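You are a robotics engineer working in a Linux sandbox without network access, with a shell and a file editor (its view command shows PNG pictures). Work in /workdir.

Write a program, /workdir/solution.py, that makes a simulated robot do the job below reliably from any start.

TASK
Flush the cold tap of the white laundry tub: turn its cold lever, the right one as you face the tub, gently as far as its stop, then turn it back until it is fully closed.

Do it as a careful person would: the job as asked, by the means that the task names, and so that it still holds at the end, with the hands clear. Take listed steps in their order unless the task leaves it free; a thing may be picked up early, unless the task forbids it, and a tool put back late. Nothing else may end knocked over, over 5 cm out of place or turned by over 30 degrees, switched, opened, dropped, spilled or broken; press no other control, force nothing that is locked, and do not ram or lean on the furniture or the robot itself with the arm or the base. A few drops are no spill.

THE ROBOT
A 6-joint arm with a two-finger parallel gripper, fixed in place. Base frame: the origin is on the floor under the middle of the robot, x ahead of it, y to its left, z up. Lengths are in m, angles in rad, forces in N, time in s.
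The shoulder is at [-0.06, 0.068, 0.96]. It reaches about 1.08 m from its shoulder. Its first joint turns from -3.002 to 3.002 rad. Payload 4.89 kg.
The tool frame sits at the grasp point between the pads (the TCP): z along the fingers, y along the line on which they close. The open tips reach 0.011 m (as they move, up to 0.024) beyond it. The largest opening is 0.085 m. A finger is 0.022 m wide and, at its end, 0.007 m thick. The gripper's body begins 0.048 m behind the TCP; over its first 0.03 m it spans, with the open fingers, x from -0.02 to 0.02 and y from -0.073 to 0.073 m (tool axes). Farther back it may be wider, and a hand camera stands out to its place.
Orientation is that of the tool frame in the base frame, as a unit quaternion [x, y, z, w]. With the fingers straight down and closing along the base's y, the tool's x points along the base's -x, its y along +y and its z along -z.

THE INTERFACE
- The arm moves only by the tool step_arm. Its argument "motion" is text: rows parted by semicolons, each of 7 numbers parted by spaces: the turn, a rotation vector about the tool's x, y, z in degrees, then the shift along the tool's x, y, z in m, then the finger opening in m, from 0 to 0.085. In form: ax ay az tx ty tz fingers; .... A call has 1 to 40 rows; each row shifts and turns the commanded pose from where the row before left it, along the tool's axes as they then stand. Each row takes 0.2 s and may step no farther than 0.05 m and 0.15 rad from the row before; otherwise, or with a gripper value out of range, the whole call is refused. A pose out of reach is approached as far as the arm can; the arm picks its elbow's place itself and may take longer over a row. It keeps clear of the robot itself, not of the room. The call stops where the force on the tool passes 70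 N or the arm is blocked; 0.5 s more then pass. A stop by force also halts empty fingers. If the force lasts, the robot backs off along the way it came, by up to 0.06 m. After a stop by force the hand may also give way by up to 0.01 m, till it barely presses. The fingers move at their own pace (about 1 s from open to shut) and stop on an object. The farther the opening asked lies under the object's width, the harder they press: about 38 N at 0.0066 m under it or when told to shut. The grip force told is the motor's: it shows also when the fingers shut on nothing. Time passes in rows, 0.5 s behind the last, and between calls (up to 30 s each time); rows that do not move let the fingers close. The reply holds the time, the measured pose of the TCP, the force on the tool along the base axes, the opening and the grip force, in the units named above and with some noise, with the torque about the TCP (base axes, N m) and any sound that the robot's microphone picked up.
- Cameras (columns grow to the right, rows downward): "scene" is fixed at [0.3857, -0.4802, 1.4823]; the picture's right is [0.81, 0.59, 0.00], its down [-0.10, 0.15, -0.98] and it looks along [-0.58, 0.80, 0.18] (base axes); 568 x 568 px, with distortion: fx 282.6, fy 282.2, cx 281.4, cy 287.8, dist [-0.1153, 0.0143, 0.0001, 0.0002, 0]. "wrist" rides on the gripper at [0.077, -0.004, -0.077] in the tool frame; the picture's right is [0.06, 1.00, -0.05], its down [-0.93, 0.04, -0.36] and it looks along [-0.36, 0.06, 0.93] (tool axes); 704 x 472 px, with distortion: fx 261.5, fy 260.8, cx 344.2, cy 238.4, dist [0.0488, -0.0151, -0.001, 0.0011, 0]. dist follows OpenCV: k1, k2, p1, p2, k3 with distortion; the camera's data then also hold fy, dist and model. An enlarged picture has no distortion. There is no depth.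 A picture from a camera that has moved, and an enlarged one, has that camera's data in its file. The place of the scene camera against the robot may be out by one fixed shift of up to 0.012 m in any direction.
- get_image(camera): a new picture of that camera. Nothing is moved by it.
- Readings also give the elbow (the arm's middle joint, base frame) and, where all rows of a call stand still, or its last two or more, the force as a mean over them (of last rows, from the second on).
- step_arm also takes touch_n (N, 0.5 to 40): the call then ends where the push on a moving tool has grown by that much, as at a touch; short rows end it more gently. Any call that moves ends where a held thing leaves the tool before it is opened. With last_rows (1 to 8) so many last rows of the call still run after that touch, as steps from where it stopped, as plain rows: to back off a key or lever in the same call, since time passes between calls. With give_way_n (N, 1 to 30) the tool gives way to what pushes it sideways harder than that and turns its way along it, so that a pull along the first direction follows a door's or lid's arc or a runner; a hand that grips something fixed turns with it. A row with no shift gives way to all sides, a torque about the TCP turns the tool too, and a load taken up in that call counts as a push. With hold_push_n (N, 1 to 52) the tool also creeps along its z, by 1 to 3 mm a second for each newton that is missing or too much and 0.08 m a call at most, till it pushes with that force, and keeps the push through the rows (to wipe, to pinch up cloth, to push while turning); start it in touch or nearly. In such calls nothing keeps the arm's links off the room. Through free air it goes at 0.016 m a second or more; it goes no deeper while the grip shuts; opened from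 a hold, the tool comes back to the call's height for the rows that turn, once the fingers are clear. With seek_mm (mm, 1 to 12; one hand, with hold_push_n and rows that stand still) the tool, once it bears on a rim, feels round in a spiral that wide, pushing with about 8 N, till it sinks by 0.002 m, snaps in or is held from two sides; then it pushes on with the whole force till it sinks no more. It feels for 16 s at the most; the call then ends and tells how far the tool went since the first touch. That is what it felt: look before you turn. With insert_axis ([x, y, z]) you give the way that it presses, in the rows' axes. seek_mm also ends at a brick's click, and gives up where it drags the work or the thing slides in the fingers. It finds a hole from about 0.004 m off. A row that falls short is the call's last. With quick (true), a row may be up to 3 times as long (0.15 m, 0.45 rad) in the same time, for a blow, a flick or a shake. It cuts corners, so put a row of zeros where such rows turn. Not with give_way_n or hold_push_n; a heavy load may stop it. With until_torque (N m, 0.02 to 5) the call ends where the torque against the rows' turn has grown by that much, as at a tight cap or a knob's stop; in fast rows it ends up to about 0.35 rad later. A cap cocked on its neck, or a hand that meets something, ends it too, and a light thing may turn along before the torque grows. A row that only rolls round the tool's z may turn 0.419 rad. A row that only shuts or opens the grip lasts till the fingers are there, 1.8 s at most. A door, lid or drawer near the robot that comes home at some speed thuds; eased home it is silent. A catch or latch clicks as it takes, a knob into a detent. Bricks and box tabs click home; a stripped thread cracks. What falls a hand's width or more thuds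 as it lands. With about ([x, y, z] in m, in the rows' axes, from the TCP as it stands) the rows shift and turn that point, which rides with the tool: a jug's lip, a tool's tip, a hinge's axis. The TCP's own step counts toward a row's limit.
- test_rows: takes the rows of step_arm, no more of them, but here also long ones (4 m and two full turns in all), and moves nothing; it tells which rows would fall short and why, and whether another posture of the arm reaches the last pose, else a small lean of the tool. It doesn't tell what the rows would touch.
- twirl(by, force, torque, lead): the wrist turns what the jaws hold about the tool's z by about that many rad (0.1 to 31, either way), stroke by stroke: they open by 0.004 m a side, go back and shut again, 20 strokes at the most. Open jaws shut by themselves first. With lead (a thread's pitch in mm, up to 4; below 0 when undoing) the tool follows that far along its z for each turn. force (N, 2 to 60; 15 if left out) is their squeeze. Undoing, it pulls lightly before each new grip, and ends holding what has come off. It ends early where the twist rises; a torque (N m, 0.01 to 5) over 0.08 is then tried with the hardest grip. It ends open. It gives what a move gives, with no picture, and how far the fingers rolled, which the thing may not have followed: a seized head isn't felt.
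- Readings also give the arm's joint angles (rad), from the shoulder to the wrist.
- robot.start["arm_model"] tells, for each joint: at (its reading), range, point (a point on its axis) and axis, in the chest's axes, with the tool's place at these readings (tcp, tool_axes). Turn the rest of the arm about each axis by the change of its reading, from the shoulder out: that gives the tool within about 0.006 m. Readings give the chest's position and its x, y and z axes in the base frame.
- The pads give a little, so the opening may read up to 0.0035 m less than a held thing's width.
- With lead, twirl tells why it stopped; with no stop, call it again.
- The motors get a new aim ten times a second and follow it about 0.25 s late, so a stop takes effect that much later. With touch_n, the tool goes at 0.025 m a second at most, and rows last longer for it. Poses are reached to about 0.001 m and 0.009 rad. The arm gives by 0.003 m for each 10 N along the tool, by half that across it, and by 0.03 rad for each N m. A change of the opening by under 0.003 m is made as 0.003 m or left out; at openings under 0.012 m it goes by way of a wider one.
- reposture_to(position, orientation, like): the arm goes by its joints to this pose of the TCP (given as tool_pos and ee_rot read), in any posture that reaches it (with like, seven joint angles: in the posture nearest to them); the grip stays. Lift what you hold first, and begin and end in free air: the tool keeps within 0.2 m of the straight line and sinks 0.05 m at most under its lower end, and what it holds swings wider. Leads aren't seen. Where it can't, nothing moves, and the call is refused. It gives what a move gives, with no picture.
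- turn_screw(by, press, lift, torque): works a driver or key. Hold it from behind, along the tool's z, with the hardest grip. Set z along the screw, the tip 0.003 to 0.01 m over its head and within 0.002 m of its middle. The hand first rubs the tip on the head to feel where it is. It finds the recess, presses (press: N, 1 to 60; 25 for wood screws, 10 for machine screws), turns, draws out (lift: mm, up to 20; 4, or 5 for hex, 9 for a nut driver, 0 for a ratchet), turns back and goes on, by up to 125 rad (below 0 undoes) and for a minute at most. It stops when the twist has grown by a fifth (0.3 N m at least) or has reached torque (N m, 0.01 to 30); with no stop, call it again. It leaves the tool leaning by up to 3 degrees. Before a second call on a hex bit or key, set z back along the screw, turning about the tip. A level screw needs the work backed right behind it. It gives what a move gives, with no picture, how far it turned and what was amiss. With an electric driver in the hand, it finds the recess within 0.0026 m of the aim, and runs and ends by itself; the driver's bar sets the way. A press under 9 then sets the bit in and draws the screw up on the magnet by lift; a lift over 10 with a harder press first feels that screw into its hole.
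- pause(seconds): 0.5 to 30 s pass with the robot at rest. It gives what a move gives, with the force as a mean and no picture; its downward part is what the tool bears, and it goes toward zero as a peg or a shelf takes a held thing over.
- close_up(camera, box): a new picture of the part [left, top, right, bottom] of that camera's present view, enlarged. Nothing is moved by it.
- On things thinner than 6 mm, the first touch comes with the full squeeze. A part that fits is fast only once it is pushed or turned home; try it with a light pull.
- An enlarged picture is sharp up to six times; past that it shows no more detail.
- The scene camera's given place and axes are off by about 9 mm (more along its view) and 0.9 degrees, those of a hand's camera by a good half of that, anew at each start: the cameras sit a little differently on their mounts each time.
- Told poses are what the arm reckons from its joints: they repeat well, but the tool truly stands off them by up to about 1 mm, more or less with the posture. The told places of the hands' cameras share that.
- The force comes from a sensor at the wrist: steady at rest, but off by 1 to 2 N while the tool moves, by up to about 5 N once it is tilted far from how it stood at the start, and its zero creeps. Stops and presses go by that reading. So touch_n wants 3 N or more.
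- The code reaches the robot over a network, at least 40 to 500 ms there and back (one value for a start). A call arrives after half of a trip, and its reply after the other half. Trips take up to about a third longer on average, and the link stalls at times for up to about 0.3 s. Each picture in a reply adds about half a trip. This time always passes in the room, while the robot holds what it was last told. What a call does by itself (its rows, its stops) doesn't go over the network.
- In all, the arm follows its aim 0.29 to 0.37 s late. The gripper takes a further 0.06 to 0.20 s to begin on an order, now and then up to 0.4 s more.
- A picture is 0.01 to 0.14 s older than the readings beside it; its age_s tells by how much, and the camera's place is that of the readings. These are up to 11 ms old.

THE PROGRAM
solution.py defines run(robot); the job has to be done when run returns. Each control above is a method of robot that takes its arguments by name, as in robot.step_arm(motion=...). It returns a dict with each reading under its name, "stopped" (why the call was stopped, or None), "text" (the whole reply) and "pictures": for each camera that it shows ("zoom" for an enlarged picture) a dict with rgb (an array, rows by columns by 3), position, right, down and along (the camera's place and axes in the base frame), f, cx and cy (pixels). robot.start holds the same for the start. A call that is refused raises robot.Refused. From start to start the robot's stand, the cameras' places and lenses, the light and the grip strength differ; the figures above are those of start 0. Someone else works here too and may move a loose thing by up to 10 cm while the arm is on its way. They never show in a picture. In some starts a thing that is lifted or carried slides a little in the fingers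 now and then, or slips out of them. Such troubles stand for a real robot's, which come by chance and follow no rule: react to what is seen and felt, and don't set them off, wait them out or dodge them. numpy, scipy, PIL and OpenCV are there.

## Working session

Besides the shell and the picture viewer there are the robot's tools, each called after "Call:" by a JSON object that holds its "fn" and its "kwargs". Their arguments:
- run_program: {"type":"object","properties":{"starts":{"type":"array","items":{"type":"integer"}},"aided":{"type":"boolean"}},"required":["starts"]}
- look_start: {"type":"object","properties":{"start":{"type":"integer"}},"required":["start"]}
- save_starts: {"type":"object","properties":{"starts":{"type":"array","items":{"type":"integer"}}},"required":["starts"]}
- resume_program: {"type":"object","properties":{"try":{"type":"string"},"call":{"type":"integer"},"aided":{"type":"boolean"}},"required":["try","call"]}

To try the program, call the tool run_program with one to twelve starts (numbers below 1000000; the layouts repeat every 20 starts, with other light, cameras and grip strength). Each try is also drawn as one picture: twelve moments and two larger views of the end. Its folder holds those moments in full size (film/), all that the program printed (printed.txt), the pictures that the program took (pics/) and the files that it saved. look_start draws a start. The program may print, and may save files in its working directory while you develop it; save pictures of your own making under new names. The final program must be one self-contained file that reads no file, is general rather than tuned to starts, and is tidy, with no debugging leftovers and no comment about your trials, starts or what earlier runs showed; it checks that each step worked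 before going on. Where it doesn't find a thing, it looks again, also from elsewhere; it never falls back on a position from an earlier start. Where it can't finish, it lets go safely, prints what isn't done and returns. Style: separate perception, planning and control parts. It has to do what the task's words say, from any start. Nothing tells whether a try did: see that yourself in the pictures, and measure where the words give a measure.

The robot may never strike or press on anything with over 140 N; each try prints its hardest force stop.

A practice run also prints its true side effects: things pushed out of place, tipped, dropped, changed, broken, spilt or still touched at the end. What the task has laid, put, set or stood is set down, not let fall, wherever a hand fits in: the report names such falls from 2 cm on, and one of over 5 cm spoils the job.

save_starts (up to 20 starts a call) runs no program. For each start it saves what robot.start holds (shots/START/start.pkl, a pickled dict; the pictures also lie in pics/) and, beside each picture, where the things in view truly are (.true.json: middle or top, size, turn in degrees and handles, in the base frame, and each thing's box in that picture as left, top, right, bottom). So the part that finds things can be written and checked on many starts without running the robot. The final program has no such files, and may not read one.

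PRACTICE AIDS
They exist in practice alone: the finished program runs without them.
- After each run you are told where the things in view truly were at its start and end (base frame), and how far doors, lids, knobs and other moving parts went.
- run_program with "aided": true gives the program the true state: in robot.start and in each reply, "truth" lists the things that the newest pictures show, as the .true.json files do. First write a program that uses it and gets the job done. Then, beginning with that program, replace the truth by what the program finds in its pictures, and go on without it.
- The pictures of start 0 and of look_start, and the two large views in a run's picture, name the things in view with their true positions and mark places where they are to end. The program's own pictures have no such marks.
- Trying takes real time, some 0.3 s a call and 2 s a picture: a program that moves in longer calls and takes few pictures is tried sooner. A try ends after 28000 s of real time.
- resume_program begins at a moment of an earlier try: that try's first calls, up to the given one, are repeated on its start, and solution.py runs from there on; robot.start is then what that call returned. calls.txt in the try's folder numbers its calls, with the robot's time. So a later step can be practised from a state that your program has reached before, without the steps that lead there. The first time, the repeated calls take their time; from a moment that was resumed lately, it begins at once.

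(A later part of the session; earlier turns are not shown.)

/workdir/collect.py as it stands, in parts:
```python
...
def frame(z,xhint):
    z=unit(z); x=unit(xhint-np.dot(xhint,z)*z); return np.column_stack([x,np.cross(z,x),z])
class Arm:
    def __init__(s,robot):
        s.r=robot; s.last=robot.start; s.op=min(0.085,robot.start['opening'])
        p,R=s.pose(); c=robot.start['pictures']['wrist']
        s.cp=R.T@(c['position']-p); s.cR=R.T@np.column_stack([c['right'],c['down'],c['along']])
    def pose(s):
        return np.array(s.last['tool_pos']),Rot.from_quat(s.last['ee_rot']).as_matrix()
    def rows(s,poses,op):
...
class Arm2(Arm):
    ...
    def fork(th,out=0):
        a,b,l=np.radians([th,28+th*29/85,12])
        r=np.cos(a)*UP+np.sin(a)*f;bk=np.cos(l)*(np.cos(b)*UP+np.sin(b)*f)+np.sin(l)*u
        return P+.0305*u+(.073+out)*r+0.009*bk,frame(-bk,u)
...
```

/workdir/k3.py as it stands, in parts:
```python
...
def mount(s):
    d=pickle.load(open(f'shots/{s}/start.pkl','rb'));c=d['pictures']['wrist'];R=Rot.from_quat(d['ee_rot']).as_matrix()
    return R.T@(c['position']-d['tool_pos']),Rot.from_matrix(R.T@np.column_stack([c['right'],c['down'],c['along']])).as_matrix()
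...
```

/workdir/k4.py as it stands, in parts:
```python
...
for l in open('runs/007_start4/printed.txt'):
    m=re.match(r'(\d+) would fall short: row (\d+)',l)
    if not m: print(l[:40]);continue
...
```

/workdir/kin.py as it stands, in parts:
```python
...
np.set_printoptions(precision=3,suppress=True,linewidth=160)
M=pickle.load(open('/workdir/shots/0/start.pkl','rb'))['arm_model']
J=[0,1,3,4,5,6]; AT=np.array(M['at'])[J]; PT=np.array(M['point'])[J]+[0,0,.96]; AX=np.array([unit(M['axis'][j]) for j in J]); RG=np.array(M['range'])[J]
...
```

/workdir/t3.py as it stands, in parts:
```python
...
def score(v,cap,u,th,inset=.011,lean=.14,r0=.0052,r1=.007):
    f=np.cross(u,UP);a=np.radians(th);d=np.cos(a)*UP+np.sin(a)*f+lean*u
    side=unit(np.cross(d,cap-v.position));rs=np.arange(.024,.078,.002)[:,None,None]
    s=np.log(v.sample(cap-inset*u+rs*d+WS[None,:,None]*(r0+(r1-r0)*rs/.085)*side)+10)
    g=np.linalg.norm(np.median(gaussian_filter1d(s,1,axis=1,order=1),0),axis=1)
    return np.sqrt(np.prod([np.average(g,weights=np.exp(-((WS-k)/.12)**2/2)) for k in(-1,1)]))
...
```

```bash
cd /workdir; cat > solution.py <<'E'
"""Flush the laundry tub's cold tap: turn its lever to the stop and back until it is closed.

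The wrist camera finds the blue cap on the cold lever's axle; the tub's back edge gives the
axle's direction. The half-open fingers go over the end of the lever like a fork and lead it
along its arc. Both stops are felt by force and checked by eye.

Lever angles are in degrees from upright, positive toward the front of the tub.
"""
from dataclasses import dataclass, replace
from itertools import product

import cv2
import numpy as np
from scipy.ndimage import gaussian_filter1d
from scipy.optimize import least_squares
from scipy.spatial.transform import Rotation

UP = np.array([0.0, 0.0, 1.0])

# The make of tap (m, degrees).
CAP_DIAMETER = 0.0136
DECK_DROP = 0.05             # from the axle down to the tub's deck
ROD_INSET = 0.009            # from the cap along the axle to the foot of the lever's rod
ROD_LEAN = 0.135             # the rod's slope away from the spout
ROD_LENGTH = 0.085
ROD_RADII = (0.0052, 0.007)  # at its foot and its end
SHUT, OPEN = 0.0, 85.0       # about where its stops are


class Trouble(Exception):
    """A step did not work."""


def unit(vector):
    return vector / np.linalg.norm(vector, axis=-1, keepdims=True)


def rotation(rotvec):
    return Rotation.from_rotvec(rotvec).as_matrix()


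def turn_between(axes, other):
    """The rotation vector, in `axes`, that leads to `other`."""
    return Rotation.from_matrix(axes.T @ other).as_rotvec()


def heading(bearing):
    return np.array([np.cos(np.radians(bearing)), np.sin(np.radians(bearing)), 0.0])


@dataclass(frozen=True)
class Tap:
    """The cold lever's axle: its blue cap, and the way to the right as one faces the tub."""
    cap: np.ndarray
    right: np.ndarray

    @property
    def front(self):
        return np.cross(self.right, UP)

    def radial(self, angle):
        return np.cos(np.radians(angle)) * UP + np.sin(np.radians(angle)) * self.front

    def rod_point(self, angle, radius):
        return self.cap + (ROD_LEAN * radius - ROD_INSET) * self.right + radius * self.radial(angle)

    def angle_of(self, point):
        offset = point - self.cap
        return np.degrees(np.arctan2(offset @ self.front, offset @ UP))


# ----------------------------------------------------------------------------------------------
# Perception
# ----------------------------------------------------------------------------------------------

MIN_BLUENESS = 0.25
MIN_DECK_CONTRAST = 0.035
MIN_ROD_CONTRAST = 0.035
SIGHT_SPREAD = 0.0004                               # of a line of sight at the cap (m)
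MOUNT_SPREAD = np.array([0.003] * 3 + [0.006] * 3)  # of the camera's told place (m) and axes (rad)


@dataclass(frozen=True)
class View:
    """A picture of the wrist camera with its geometry."""
    rgb: np.ndarray
    position: np.ndarray
    axes: np.ndarray
    lens: np.ndarray
    dist: np.ndarray
    tool_axes: np.ndarray

    @classmethod
    def of(cls, picture, tool_axes):
        lens = np.array([[picture["f"], 0.0, picture["cx"]],
                         [0.0, picture.get("fy", picture["f"]), picture["cy"]],
                         [0.0, 0.0, 1.0]])
        axes = np.column_stack([picture["right"], picture["down"], picture["along"]])
        dist = np.array(picture.get("dist", np.zeros(5)), float)
        return cls(picture["rgb"], np.array(picture["position"]),
                   Rotation.from_matrix(axes).as_matrix(), lens, dist, tool_axes)

    def remounted(self, error):
        """This view with the camera shifted and turned by `error` (6 numbers, tool axes)."""
        return replace(self, position=self.position + self.tool_axes @ error[:3],
                       axes=rotation(self.tool_axes @ error[3:]) @ self.axes)

    def ray(self, pixel):
        flat = cv2.undistortPoints(np.array([[pixel]], float), self.lens, self.dist)
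        return unit(self.axes @ np.append(flat, 1.0))

    def colours_at(self, grid):
        """The log colours seen at a two-dimensional grid of points in the base frame."""
        local = (grid - self.position) @ self.axes
        x, y = np.moveaxis(local[..., :2] / np.maximum(local[..., 2:], 0.01), -1, 0)
        k1, k2, p1, p2, k3 = self.dist
        r2 = np.minimum(x * x + y * y, 4.0)
        gain = 1 + r2 * (k1 + r2 * (k2 + r2 * k3)) + 2 * (p1 * y + p2 * x)
        bent = np.dstack([x * gain + p2 * r2, y * gain + p1 * r2])
        pixels = (bent * np.diag(self.lens)[:2] + self.lens[:2, 2]).astype(np.float32)
        colours = cv2.remap(self.rgb, pixels, None, cv2.INTER_LINEAR,
                            borderMode=cv2.BORDER_REPLICATE)
        return np.log(colours.astype(float) + 10)


@dataclass(frozen=True)
class Spot:
    """A blue oval in a view; `span` is its long axis as an angle (rad)."""
    view: View
    pixel: np.ndarray
    span: float

    def miss(self, point, mount_error):
        """A vector as long as the distance from this spot's line of sight to `point`."""
        view = self.view.remounted(mount_error)
        return np.cross(view.ray(self.pixel), point - view.position)

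    def fits_cap_at(self, point, mount_error, tolerance):
        size = self.span * (point - self.view.position) @ self.view.ray(self.pixel)
        return (0.75 < size / CAP_DIAMETER < 1.3
                and np.linalg.norm(self.miss(point, mount_error)) < tolerance)


def blue_spots(view):
    """The deep blue ovals of a view, largest first, with thin reflections trimmed off."""
    red, green, blue = cv2.split(cv2.GaussianBlur(view.rgb.astype(np.float32), (0, 0), 0.8))
    blueness = (blue - np.maximum(red, green)) / (blue + 20)
    _, labels, stats, _ = cv2.connectedComponentsWithStats(np.uint8(blueness > MIN_BLUENESS))
    spots = []
    for label in 1 + np.flatnonzero(stats[1:, cv2.CC_STAT_AREA] >= 15):
        mask = np.pad(np.uint8(labels == label), 1)
        trim = 2 * int(0.45 * cv2.distanceTransform(mask, cv2.DIST_L2, 5).max()) + 1
        disc = cv2.getStructuringElement(cv2.MORPH_ELLIPSE, (trim, trim))
        pixels = np.argwhere(cv2.morphologyEx(mask, cv2.MORPH_OPEN, disc))[:, ::-1] - 1
        variances, directions = np.linalg.eigh(np.cov(pixels.T) + np.eye(2) / 12)
        minor, major = 2 * np.sqrt(variances)
        if minor > 0.2 * major and len(pixels) > 0.85 * np.pi * minor * major:
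            middle, half = pixels.mean(axis=0), major * directions[:, 1]
            span = np.linalg.norm(view.ray(middle + half) - view.ray(middle - half))
            spots.append(Spot(view, middle, span))
    return sorted(spots, key=lambda spot: -spot.span)


def triangulate(spots):
    rays = [spot.view.ray(spot.pixel) for spot in spots]
    across = [np.eye(3) - np.outer(ray, ray) for ray in rays]
    pull = sum(matrix @ spot.view.position for matrix, spot in zip(across, spots))
    return np.linalg.lstsq(sum(across), pull, rcond=None)[0]


def fit_cap_and_mount(spots):
    """The cap's place and the camera's mounting error, from views with the hand turned about.

    Sightings that disagree with the others are left out.
    """
    spots = list(spots)

    def misses(state):
        return np.array([spot.miss(state[:3], state[3:]) for spot in spots])

    def residuals(state):
        return np.append(misses(state) / SIGHT_SPREAD, state[3:] / MOUNT_SPREAD)

    while len(spots) >= 5:
        guess = np.append(triangulate(spots), np.zeros(6))
        state = least_squares(residuals, guess, x_scale=0.001).x
        distances = np.linalg.norm(misses(state), axis=1)
        if distances.max() < 4 * SIGHT_SPREAD:
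            return state[:3], state[3:]
        del spots[distances.argmax()]
    raise Trouble("too few views agree on the place of the cold lever's cap")


def deck_contrast(view, tap):
    """How clearly the white deck ends at the wall along a line parallel to this axle."""
    along = np.linspace(-0.08, 0.16, 49)[:, None, None]
    back = np.arange(0.015, 0.095, 0.001)[None, :, None]
    grid = tap.cap - DECK_DROP * UP + along * tap.right - back * tap.front
    whiteness = view.colours_at(grid).min(axis=2)
    return np.median(-gaussian_filter1d(whiteness, 1.5, axis=1, order=1), axis=0).max()


def align_with_deck(views, cap, bearings):
    """The tap at `cap` whose axle runs along the deck's back edge; None if there is no deck."""
    taps = [Tap(cap, heading(bearing)) for bearing in bearings]
    scores = [np.mean([deck_contrast(view, tap) for view in views]) for tap in taps]
    return taps[np.argmax(scores)] if max(scores) > MIN_DECK_CONTRAST else None


def rod_contrast(view, tap, angle):
    """How clearly both sides of the rod's outline show where this lever angle puts them."""
    radii = np.linspace(0.28, 0.9, 27)[:, None, None] * ROD_LENGTH
    across = np.linspace(-1.6, 1.6, 41)
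    middle = tap.rod_point(angle, radii)
    sideways = unit(np.cross(middle[-1] - middle[0], middle[0] - view.position))
    half_width = np.interp(radii, (0.0, ROD_LENGTH), ROD_RADII)
    strip = view.colours_at(middle + across[None, :, None] * half_width * sideways)
    edges = np.linalg.norm(np.median(gaussian_filter1d(strip, 1, axis=1, order=1), axis=0), axis=1)
    sides = [np.average(edges, weights=np.exp(-0.5 * ((across - side) / 0.12) ** 2))
             for side in (-1, 1)]
    return np.sqrt(np.prod(sides))


def lever_angle(views, tap):
    """The lever's angle on which all views agree."""
    angles = np.arange(SHUT - 10, OPEN + 15, 0.5)
    contrasts = np.array([[rod_contrast(view, tap, angle) for angle in angles] for view in views])
    scores = contrasts.prod(axis=0) ** (1 / len(views))
    if scores.max() < MIN_ROD_CONTRAST:
        raise Trouble("the cold lever cannot be made out")
    return angles[scores.argmax()]


# ----------------------------------------------------------------------------------------------
# Planning (a pose is the TCP's position and the tool's axes as the columns of a matrix)
# ----------------------------------------------------------------------------------------------

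REACH = 1.1
# Drawn-in places on the robot's working side: bearing and radius about its first joint, height.
REST = (92, 0.49, 1.17)
# Such places for the camera, each with the bearing along which it looks for the tap.
LOOKOUTS = (((92, 0.46, 1.15), 90), ((102, 0.49, 1.12), 80),
            ((100, 0.49, 1.18), 120), ((87, 0.45, 1.13), 115),
            ((94, 0.47, 1.18), 65), ((104, 0.49, 1.12), 60))
LOOKOUT_DIP = 0.55  # rad
# Camera places from the cap (right, front, up), each with a roll about the line of sight.
INSPECTIONS = (((0.20, 0.20, 0.12), 0), ((0.10, 0.23, 0.15), 45), ((0.17, 0.17, 0.15), -30),
               ((0.21, 0.13, 0.20), -90), ((0.13, 0.15, 0.21), -90))

FORK_RADIUS = 0.073       # where the rod passes the middle of the fork
FORK_AHEAD = 0.009        # the fork's middle, beyond the TCP
FORK_TILTS = (28.0, 57.0)  # the hand's tilt at SHUT and OPEN: clear of the wall and the tub's rim
FORK_LEAN = 0.21          # rad, away from the spout
FORK_WIDE, FORK_SNUG = 0.044, 0.032
FORK_LIFT = 0.06


def straight_path(start, goal, step=0.03, turn=0.11):
    shift, rotvec = goal[0] - start[0], turn_between(start[1], goal[1])
    count = int(max(np.linalg.norm(shift) / step, np.linalg.norm(rotvec) / turn)) + 1
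    return [(start[0] + share * shift, start[1] @ rotation(share * rotvec))
            for share in np.arange(1, count + 1) / count]


def bowed(path, column, bow):
    """The path with its middle moved away from the robot's column by `bow`."""
    swell = bow * np.sin(np.pi * np.arange(1, len(path) + 1) / len(path))
    return [(position + out * unit((position - column) * (1, 1, 0)), axes)
            for (position, axes), out in zip(path, swell)]


def place_about(column, bearing, radius, height):
    return column + radius * heading(bearing) + height * UP


def camera_pose(mount, eye, gaze, roll):
    """The tool's pose that has the camera look from `eye`; at no roll it is under the hand."""
    along = unit(gaze)
    down = rotation(np.radians(roll) * along) @ unit(UP - along[2] * along)
    axes = np.column_stack([np.cross(down, along), down, along]) @ mount[1].T
    return eye - axes @ mount[0], axes


def lookout_poses(mount, column):
    return [camera_pose(mount, place_about(column, *place),
                        heading(bearing) - np.tan(LOOKOUT_DIP) * UP, 0)
            for place, bearing in LOOKOUTS]


def inspection_poses(mount, tap):
    target = tap.cap + ROD_LENGTH / 2 * UP
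    poses = []
    for offset, roll in INSPECTIONS:
        eye = tap.cap + np.array(offset) @ [tap.right, tap.front, UP]
        poses.append(camera_pose(mount, eye, target - eye, roll))
    return poses


def fork_pose(tap, angle, lift=0.0):
    """One finger before and one behind the rod's end, the camera on the side off the spout."""
    tilt = np.interp(angle, (SHUT, OPEN), FORK_TILTS)
    z = -unit(tap.radial(tilt) + np.tan(FORK_LEAN) * tap.right)
    y = unit(np.cross(z, tap.right))
    middle = tap.rod_point(angle, FORK_RADIUS + lift)
    return middle - FORK_AHEAD * z, np.column_stack([np.cross(y, z), y, z])


def fork_arc(tap, start, end, step=2.0):
    count = int(abs(end - start) / step) + 1
    return [fork_pose(tap, angle) for angle in np.linspace(start, end, count + 1)[1:]]


def fork_angle(tap, pose):
    return tap.angle_of(pose[0] + FORK_AHEAD * pose[1][:, 2])


# ----------------------------------------------------------------------------------------------
# Control
# ----------------------------------------------------------------------------------------------

ATTEMPTS = 3
STRIDE, INCH = 7.5, 1.0    # degrees a step: far from a stop, and near it
CREEP_ZONE = 4.0           # inching begins this far before a stop is due
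OVERTRAVEL = 14.0          # and is given up this far behind it
EASE_OFF = 4.0             # the way back that takes the finger off a lever at its stop
STOP_RISE = (1.3, 6.0)     # a stop resists with this factor on the lever's drag, plus these N
MAX_PUSH = 55.0
BUMP = 6.0                 # N, where nothing is to be touched
SHUT_TOLERANCE, OPEN_TOLERANCE = 3.0, 8.0


class Arm:
    """Checked motions in the base frame, and the wrist camera."""

    def __init__(self, robot):
        self.robot = robot
        self.reading = robot.start
        self.opening = min(robot.start["opening"], 0.085)
        self.aim = position, axes = self.pose
        first_joint = np.array(robot.start["arm_model"]["point"][0]) @ robot.start["chest axes"]
        self.column = (robot.start["chest position"] + first_joint) * (1, 1, 0)
        view = View.of(robot.start["pictures"]["wrist"], axes)
        self.mount = axes.T @ (view.position - position), axes.T @ view.axes
        self.picture_size = view.rgb.shape[:2]

    @property
    def pose(self):
        return (np.array(self.reading["tool_pos"]),
                Rotation.from_quat(self.reading["ee_rot"]).as_matrix())

    @property
    def force(self):
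        return np.array(self.reading.get("mean force", self.reading["force"]))

    def look(self):
        picture = self.robot.get_image(camera="wrist")["pictures"]["wrist"]
        return View.of(picture, self.pose[1])

    def look_closely(self):
        """The middle of the camera's view, enlarged twice."""
        height, width = self.picture_size
        box = [width // 4, height // 4, 3 * width // 4, 3 * height // 4]
        picture = self.robot.close_up(camera="wrist", box=box)["pictures"]["zoom"]
        return View.of(picture, self.pose[1])

    def rows(self, path):
        """The path as steps from the commanded pose."""
        rows = []
        for (position, axes), (goal, goal_axes) in zip([self.aim] + path, path):
            numbers = [*np.degrees(turn_between(axes, goal_axes)),
                       *(axes.T @ (goal - position)), self.opening]
            rows.append(" ".join(f"{number:.5f}" for number in numbers))
        return "; ".join(rows)

    def follow(self, path, **guards):
        """Go along the path and settle; tell whether its end was reached."""
        self.reading = self.robot.step_arm(motion=self.rows(path + path[-1:]), **guards)
        (position, axes), (goal, goal_axes) = self.pose, path[-1]
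        arrived = (not self.reading["stopped"] and np.linalg.norm(goal - position) < 0.01
                   and np.linalg.norm(turn_between(axes, goal_axes)) < 0.1)
        self.aim = path[-1] if arrived else self.pose
        return arrived

    def travel(self, goal):
        """Go through free air, as close to the robot's own body as the arm can pass."""
        self.aim = self.pose
        for bow in (-0.01, 0.0, 0.025, 0.05):
            path = bowed(straight_path(self.aim, goal), self.column, bow)
            if "would fall short" not in self.robot.test_rows(motion=self.rows(path))["text"]:
                return self.follow(path)
        return False

    def feel_way_to(self, goal):
        return self.follow(straight_path(self.aim, goal, step=0.003), touch_n=BUMP)

    def set_opening(self, opening):
        self.opening = opening
        return self.follow([self.aim] * 4) and abs(self.reading["opening"] - opening) < 0.005


class Surveyor:
    """Takes the camera round and keeps what it has learned about the tap."""

    def __init__(self, arm):
        self.arm = arm
        self.tap = None
        self.sightings = []
        self.mount_error = np.zeros(6)

    def search(self):
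        """Look about until two views show a blue cap of the right size over a white deck."""
        earlier = []
        for pose in lookout_poses(self.arm.mount, self.arm.column):
            if not self.arm.travel(pose):
                continue
            spots = blue_spots(self.arm.look_closely())
            for pair in product(spots, earlier):
                cap = triangulate(pair)
                if (np.linalg.norm((cap - self.arm.column)[:2]) < REACH
                        and all(spot.fits_cap_at(cap, self.mount_error, 0.006) for spot in pair)):
                    self.tap = align_with_deck([spot.view for spot in pair], cap, range(360))
                    if self.tap:
                        self.sightings = list(pair)
                        return
            earlier += spots
        raise Trouble("the cold lever's blue cap was not found")

    def inspect(self):
        """Measure the tap from close by; return the lever's angle."""
        views = []
        for pose in inspection_poses(self.arm.mount, self.tap):
            if self.arm.travel(pose):
                views.append(self.arm.look_closely())
                self.sightings += [spot for spot in blue_spots(views[-1])
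                                   if spot.fits_cap_at(self.tap.cap, self.mount_error, 0.04)][:1]
        if len(views) < 3:
            raise Trouble("the camera cannot be brought near the tap")
        cap, self.mount_error = fit_cap_and_mount(self.sightings)
        views = [view.remounted(self.mount_error) for view in views]
        bearing = np.degrees(np.arctan2(self.tap.right[1], self.tap.right[0]))
        tap = align_with_deck(views, cap, bearing + np.arange(-6, 6, 0.25))
        if tap is None:
            raise Trouble("the tub's back edge cannot be made out")
        self.tap = tap
        return lever_angle(views, tap)

    def glance(self):
        """The lever's angle as seen from where the hand is."""
        return lever_angle([self.arm.look().remounted(self.mount_error)], self.tap)


class Fork:
    """The fingers as a fork over the end of the lever."""

    def __init__(self, arm):
        self.arm = arm
        self.tap = None
        self.free_force = np.zeros(3)
        self.drags = []

    @property
    def angle(self):
        return fork_angle(self.tap, self.arm.aim)

    def approach(self, tap, angle):
        self.tap = tap
        if not (self.arm.set_opening(FORK_WIDE)
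                and self.arm.travel(fork_pose(tap, angle, FORK_LIFT))):
            raise Trouble("the hand cannot get over the lever")

    def engage(self):
        self.free_force = self.arm.force
        if not (self.arm.feel_way_to(fork_pose(self.tap, self.angle))
                and self.arm.set_opening(FORK_SNUG)):
            raise Trouble("the fingers met something on their way over the lever")

    def stop_force(self):
        """The resistance that tells a stop from the drag which the lever has lately shown."""
        if len(self.drags) < 3:
            return MAX_PUSH
        return min(STOP_RISE[0] * max(self.drags[-3:]) + STOP_RISE[1], MAX_PUSH)

    def turn_to_stop(self, stop):
        """Lead the lever toward SHUT or OPEN until it resists, then take the load off it."""
        sense = 1 if stop == OPEN else -1
        resistance = 0.0
        for _ in range(60):
            left = sense * (stop - self.angle)
            if left < -OVERTRAVEL:
                break
            step = np.clip(left - CREEP_ZONE, INCH, STRIDE)
            limit = self.stop_force()
            self.arm.follow(fork_arc(self.tap, self.angle, self.angle + sense * step),
                            touch_n=float(np.clip(limit - resistance, 8, 25)))
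            tangent = sense * self.tap.radial(self.angle + 90)
            resistance = (self.free_force - self.arm.force) @ tangent
            if resistance > limit:
                self.arm.follow(fork_arc(self.tap, self.angle, self.angle - sense * EASE_OFF))
                return left < 2 * CREEP_ZONE
            if step > INCH:
                self.drags.append(max(resistance, 0.0))
        return False

    def release(self):
        """Open the fingers and draw them off along the rod."""
        self.arm.set_opening(FORK_WIDE)
        clear = fork_pose(self.tap, max(self.angle, SHUT), FORK_LIFT)
        if not any(self.arm.feel_way_to(clear) for _ in range(2)):
            raise Trouble("the fingers do not come off the lever")


class Flush:
    """The job, and how far it has got."""

    def __init__(self, robot):
        self.arm = Arm(robot)
        self.surveyor = Surveyor(self.arm)
        self.fork = Fork(self.arm)
        self.rest = place_about(self.arm.column, *REST), self.arm.pose[1]
        self.opened = self.closed = False

    def attempt(self):
        self.surveyor.search()
        angle = self.surveyor.inspect()
        self.fork.approach(self.surveyor.tap, angle)
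        try:
            self.fork.engage()
            if not self.opened and self.fork.turn_to_stop(OPEN):
                self.opened = abs(self.surveyor.glance() - OPEN) < OPEN_TOLERANCE
            seated = self.fork.turn_to_stop(SHUT)
        finally:
            self.fork.release()
        self.closed = abs(self.surveyor.inspect() - SHUT) < SHUT_TOLERANCE and seated


def run(robot):
    job = Flush(robot)
    job.arm.travel(job.rest)
    job.attempt()
    job.arm.travel(job.rest)
    print(job.opened, job.closed)
E
cp solution.py main.py
cat > hook.py <<'E'


# ---- development hook
import pickle as _pk, time as _tm
_LOG=[]
_la=lever_angle
def lever_angle(views,tap):
    _LOG.append(([{k:getattr(v,k) for k in v.__dataclass_fields__} for v in views],tap.cap,tap.right))
    _pk.dump(_LOG,open('log.pkl','wb'))
    a=_la(views,tap);print('seen',a,'n',len(views),'pivot',np.round(tap.cap-.032*tap.right,4),'u',np.round(tap.right[:2],3),'score %.3f'%np.exp(np.mean([np.log(rod_contrast(v,tap,a)) for v in views])));return a
_fo=Arm.follow
_F=open('steps.txt','w');_S={'fork':None,'peak':0}
def _follow(self,path,**g):
    ok=_fo(self,path,**g);fk=_S['fork'];_S['peak']=max(_S['peak'],np.linalg.norm(self.force))
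    s='%.1f ok=%s %s err %.1f op %.4f'%(self.reading['clock'],ok,g,1e3*np.linalg.norm(self.pose[0]-path[-1][0]),self.reading['opening'])
    if fk: s+=' aim %.1f at %.1f F %s'%(fk.angle,fork_angle(fk.tap,self.pose),np.round(np.array([fk.tap.radial(fk.angle+90),fk.tap.radial(fk.angle),fk.tap.right])@(self.force-fk.free_force),1))
    print(s,self.reading['stopped'],file=_F,flush=True)
    if not ok: print('NOT ARRIVED',s,self.reading['stopped'])
    return ok
Arm.follow=_follow
_ts=Fork.turn_to_stop
def _turn(self,stop):
    _S['fork']=self;_S['peak']=0;n=len(self.drags);r=_ts(self,stop)
    print('turn',stop,r,'eased to %.1f peak %.1f now %.1f'%(self.angle,_S['peak'],np.linalg.norm(self.arm.force-self.free_force)),'drag',np.round(self.drags[n:]).astype(int));return r
Fork.turn_to_stop=_turn
E
cat main.py hook.py > solution.py
```

```text
(no output)
```

Call:
{"fn": "run_program", "kwargs": {"starts": [1,16,2006,3002]}}

```text
start 1: the program ran to its end; ended at 221 s after 157 calls; force stops 0; side effects: none; picture: runs/009_start1/film.png
truly, at the start (base frame, m): cold tap middle [0.015, 0.814, 0.933], turned to -0.0 degrees (shut 0.0, open 85.0); hand towel middle [0.424, 0.382, 0.894], its own corners [[0.522, 0.294, 0.767], [0.34, 0.477, 0.77], [0.333, 0.465, 0.775], [0.51, 0.291, 0.778]], 8% lying open; tap spout middle [-0.085, 0.801, 1.133], turned to 0.0 degrees (shut 0.0, open 60.0); first aid cabinet door middle [0.417, 0.312, 1.432], turned to 0.0 degrees (shut 0.0, open 105.0)
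truly, at the end (base frame, m): cold tap middle [0.001, 0.799, 0.916], turned to 81.8 degrees (shut 0.0, open 85.0); tap spout middle [-0.085, 0.801, 1.133], turned to 0.0 degrees (shut 0.0, open 60.0)
truly, parts that move: cold tap turns from 0 (shut) to 85 (open) degrees: -0 at the start, -0 to 85 on the way, 81.8 at the end; tap spout turns from 0 (shut) to 60 (open) degrees: 0 at the start, 0 to 0 on the way, 0 at the end; first aid cabinet door turns from 0 (shut) to 105 (open) degrees: 0 at the start, 0 to 0 on the way, 0 at the end; hot tap turns from 0 (shut) to 85 (open) degrees: 0 at the start, 0 to 0 on the way, 0 at the end

NOT ARRIVED 179.3 ok=False {'touch_n': 8.0} err 9.7 op 0.0320 aim 78.4 at 78.4 F [ 2.1  0.7 -0.7] stopped in row 4: the force on the tool changed by as much as was asked; the commanded pose now lies on the row's line, as far along as the tool got
NOT ARRIVED 180.7 ok=False {'touch_n': 8.0} err 9.7 op 0.0320 aim 78.3 at 78.3 F [ 2.7  2.2 -2.1] stopped in row 4: the force on the tool changed by as much as was asked; the commanded pose now lies on the row's line, as far along as the tool got
NOT ARRIVED 182.1 ok=False {'touch_n': 8.0} err 9.7 op 0.0320 aim 78.2 at 78.2 F [ 2.6  3.  -1.9] stopped in row 4: the force on the tool changed by as much as was asked; the commanded pose now lies on the row's line, as far along as the tool got
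NOT ARRIVED 183.5 ok=False {'touch_n': 8.0} err 9.8 op 0.0323 aim 78.2 at 78.2 F [ 3.1  2.7 -2.4] stopped in row 4: the force on the tool changed by as much as was asked; the commanded pose now lies on the row's line, as far along as the tool got
NOT ARRIVED 185.0 ok=False {'touch_n': 8.0} err 9.7 op 0.0320 aim 78.2 at 78.2 F [ 2.4  2.4 -2.5] stopped in row 4: the force on the tool changed by as much as was asked; the commanded pose now lies on the row's line, as far along as the tool got
NOT ARRIVED 186.3 ok=False {'touch_n': 8.0} err 9.7 op 0.0320 aim 78.2 at 78.2 F [ 1.7  3.3 -3.6] stopped in row 4: the force on the tool changed by as much as was asked; the commanded pose now lies on the row's line, as far along as the tool got
NOT ARRIVED 187.8 ok=False {'touch_n': 8.335470273512595} err 9.8 op 0.0320 aim 78.3 at 78.3 F [ 2.2  1.1 -0.9] stopped in row 4: the force on the tool changed by as much as was asked; the commanded pose now lies on the row's line, as far along as the tool got
NOT ARRIVED 189.1 ok=False {'touch_n': 8.0} err 9.7 op 0.0320 aim 78.1 at 78.1 F [ 2.4  0.5 -0.9] stopped in row 4: the force on the tool changed by as much as was asked; the commanded pose now lies on the row's line, as far along as the tool got
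NOT ARRIVED 190.5 ok=False {'touch_n': 8.0} err 9.9 op 0.0320 aim 78.3 at 78.3 F [ 2.1  0.4 -1.4] stopped in row 4: the force on the tool changed by as much as was asked; the commanded pose now lies on the row's line, as far along as the tool got
turn 0.0 False eased to 78.3 peak 36.2 now 2.6 drag [0 0 1 2 3 3 2 2 2 3 3 1 3 2 2 2 2 2 1 1 1 1 2 2 2 2 2 1 2 2 2 2 2 2 2 2 2
 3 2 2 2 3 2 2 2 1 2 1 2 2 2 2 3 3 3 2 2 2 2 2]
seen 82.5 n 5 pivot [-0.0025  0.8293  0.914 ] u [ 0.725 -0.688] score 0.056
True False

start 16: the program ran to its end; ended at 168 s after 109 calls; force stops 0; side effects: none; picture: runs/009_start16/film.png
truly, at the start (base frame, m): cold tap middle [0.095, 0.804, 0.934], turned to -0.0 degrees (shut 0.0, open 85.0); tap spout middle [-0.005, 0.792, 1.134], turned to 0.0 degrees (shut 0.0, open 60.0)
truly, at the end (base frame, m): cold tap middle [0.095, 0.804, 0.934], turned to -0.0 degrees (shut 0.0, open 85.0); tap spout middle [-0.005, 0.792, 1.134], turned to -0.0 degrees (shut 0.0, open 60.0)
truly, parts that move: cold tap turns from 0 (shut) to 85 (open) degrees: -0 at the start, -0 to 85 on the way, -0 at the end; tap spout turns from 0 (shut) to 60 (open) degrees: 0 at the start, 0 to 0 on the way, -0 at the end; hot tap turns from 0 (shut) to 85 (open) degrees: 0 at the start, 0 to 0 on the way, 0 at the end
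seen 0.0 n 5 pivot [0.0783 0.8201 0.9142] u [ 0.716 -0.698] score 0.144
NOT ARRIVED 60.4 ok=False {'touch_n': 12.003907923185157} err 10.2 op 0.0364 aim 72.9 at 72.9 F [-19.5   3.6  -0.1] None
turn 85.0 True eased to 91.4 peak 36.2 now 27.2 drag [10 13 14 14 15 14 14 14 17 20 19 20]
seen 84.5 n 1 pivot [0.0783 0.8201 0.9142] u [ 0.716 -0.698] score 0.168
NOT ARRIVED 87.8 ok=False {'touch_n': 25.0} err 11.2 op 0.0328 aim 85.4 at 85.4 F [-0.6  0.6  0.1] None
NOT ARRIVED 127.5 ok=False {'touch_n': 8.914630633198861} err 10.1 op 0.0364 aim -3.5 at -3.5 F [27.   5.2  1.3] None
turn 0.0 True eased to -2.5 peak 35.6 now 27.0 drag [ 0  0 10 15 15 15 16 15 14 14 20 21 21]
NOT ARRIVED 137.4 ok=False {'touch_n': 6.0} err 61.6 op 0.0449 aim -6.1 at -6.1 F [ 2.4 -0.5  0.5] stopped in row 3: the force on the tool changed by as much as was asked; the commanded pose now lies on the row's line, as far along as the tool got
seen 0.0 n 5 pivot [0.0784 0.8201 0.9144] u [ 0.716 -0.698] score 0.135
True True

start 2006: the program ran to its end; ended at 191 s after 114 calls; force stops 0; side effects: none; picture: runs/009_start2006/film.png
truly, at the start (base frame, m): cold tap middle [0.195, 0.807, 0.928], turned to -0.0 degrees (shut 0.0, open 85.0); first aid cabinet door middle [0.519, 0.252, 1.427], turned to 0.0 degrees (shut 0.0, open 105.0); hand towel middle [0.535, 0.32, 0.889], its own corners [[0.62, 0.219, 0.761], [0.467, 0.427, 0.765], [0.458, 0.415, 0.77], [0.608, 0.217, 0.773]], 8% lying open
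truly, at the end (base frame, m): cold tap middle [0.195, 0.807, 0.928], turned to -0.0 degrees (shut 0.0, open 85.0); tap spout middle [0.094, 0.809, 1.127], turned to -0.0 degrees (shut 0.0, open 60.0)
truly, parts that move: cold tap turns from 0 (shut) to 85 (open) degrees: -0 at the start, -0 to 85 on the way, -0 at the end; first aid cabinet door turns from 0 (shut) to 105 (open) degrees: 0 at the start, 0 to 0 on the way, 0 at the end; tap spout turns from 0 (shut) to 60 (open) degrees: 0 at the start, 0 to 0 on the way, -0 at the end; hot tap turns from 0 (shut) to 85 (open) degrees: 0 at the start, 0 to 0 on the way, 0 at the end
seen 0.5 n 5 pivot [0.183  0.8261 0.9087] u [ 0.609 -0.793] score 0.112
NOT ARRIVED 65.7 ok=False {'touch_n': 11.72920809713533} err 11.4 op 0.0335 aim 66.3 at 66.3 F [-21.5   3.3   0.3] None
turn 85.0 True eased to 90.0 peak 38.1 now 30.0 drag [ 9 15 16 16 18 17 16 16 19 21 22 22]
seen 85.5 n 1 pivot [0.183  0.8261 0.9087] u [ 0.609 -0.793] score 0.203
NOT ARRIVED 94.6 ok=False {'touch_n': 25.0} err 12.1 op 0.0320 aim 84.7 at 84.7 F [-0.8 -0.7 -0.5] None
NOT ARRIVED 136.3 ok=False {'touch_n': 8.18265654457172} err 10.7 op 0.0338 aim -2.2 at -2.2 F [28.7  6.5  3.6] None
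NOT ARRIVED 137.8 ok=False {'touch_n': 8.0} err 3.4 op 0.0324 aim -1.3 at -1.3 F [ 7.  -0.7  1.7] stopped in row 2: the force on the tool changed by as much as was asked; the commanded pose now lies on the row's line, as far along as the tool got
NOT ARRIVED 150.6 ok=False {'touch_n': 8.0} err 10.5 op 0.0346 aim -2.2 at -2.2 F [35.2  3.4  2. ] None
turn 0.0 True eased to 0.8 peak 37.8 now 25.7 drag [ 0  0 14 14 15 16 16 15 15 17 23 23 22]
NOT ARRIVED 158.5 ok=False {'touch_n': 6.0} err 60.0 op 0.0443 aim -5.1 at -5.1 F [ 1.5  0.1 -0.2] stopped in row 3: the force on the tool changed by as much as was asked; the commanded pose now lies on the row's line, as far along as the tool got
seen 0.0 n 5 pivot [0.1826 0.8257 0.9088] u [ 0.616 -0.788] score 0.121
True True

start 3002: the program ran to its end; ended at 144 s after 101 calls; force stops 0; side effects: none; picture: runs/009_start3002/film.png
truly, at the start (base frame, m): cold tap middle [0.003, 0.836, 0.94], turned to 0.0 degrees (shut 0.0, open 85.0)
truly, at the end (base frame, m): cold tap middle [0.003, 0.836, 0.94], turned to -0.0 degrees (shut 0.0, open 85.0); tap spout middle [-0.097, 0.824, 1.14], turned to 0.0 degrees (shut 0.0, open 60.0); soap dispenser push pad middle [-0.072, 0.85, 1.322], slid to -0.0 (shut 0.0, open 0.012)
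truly, parts that move: cold tap turns from 0 (shut) to 85 (open) degrees: 0 at the start, 0 to 85 on the way, -0 at the end; tap spout turns from 0 (shut) to 60 (open) degrees: 0 at the start, 0 to 0 on the way, 0 at the end; soap dispenser push pad slides from 0 (shut) to 12 (open) mm: -0 at the start, -0 to -0 on the way, -0 at the end; hot tap turns from 0 (shut) to 85 (open) degrees: 0 at the start, 0 to 0 on the way, 0 at the end
seen -1.0 n 5 pivot [-0.0157  0.8514  0.9183] u [ 0.719 -0.695] score 0.113
NOT ARRIVED 56.6 ok=False {'touch_n': 11.593687971085615} err 10.1 op 0.0332 aim 74.7 at 74.7 F [-15.7   7.6   1.4] None
turn 85.0 True eased to 88.0 peak 27.8 now 22.2 drag [10 11 10 11 12 12 12 11 15 16 15 16]
seen 83.5 n 1 pivot [-0.0157  0.8514  0.9183] u [ 0.719 -0.695] score 0.158
NOT ARRIVED 76.4 ok=False {'touch_n': 25.0} err 11.8 op 0.0324 aim 82.2 at 82.2 F [ 6.9  1.3 -1. ] None
NOT ARRIVED 104.6 ok=False {'touch_n': 10.700197199919689} err 10.3 op 0.0327 aim -0.1 at -0.1 F [14.9  8.4  3.5] None
turn 0.0 True eased to -2.1 peak 28.2 now 17.2 drag [ 0  7 12 11 12 12 12 12 12 16 16 15 15]
seen -1.0 n 5 pivot [-0.0154  0.8517  0.9181] u [ 0.716 -0.698] score 0.115
True True
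```

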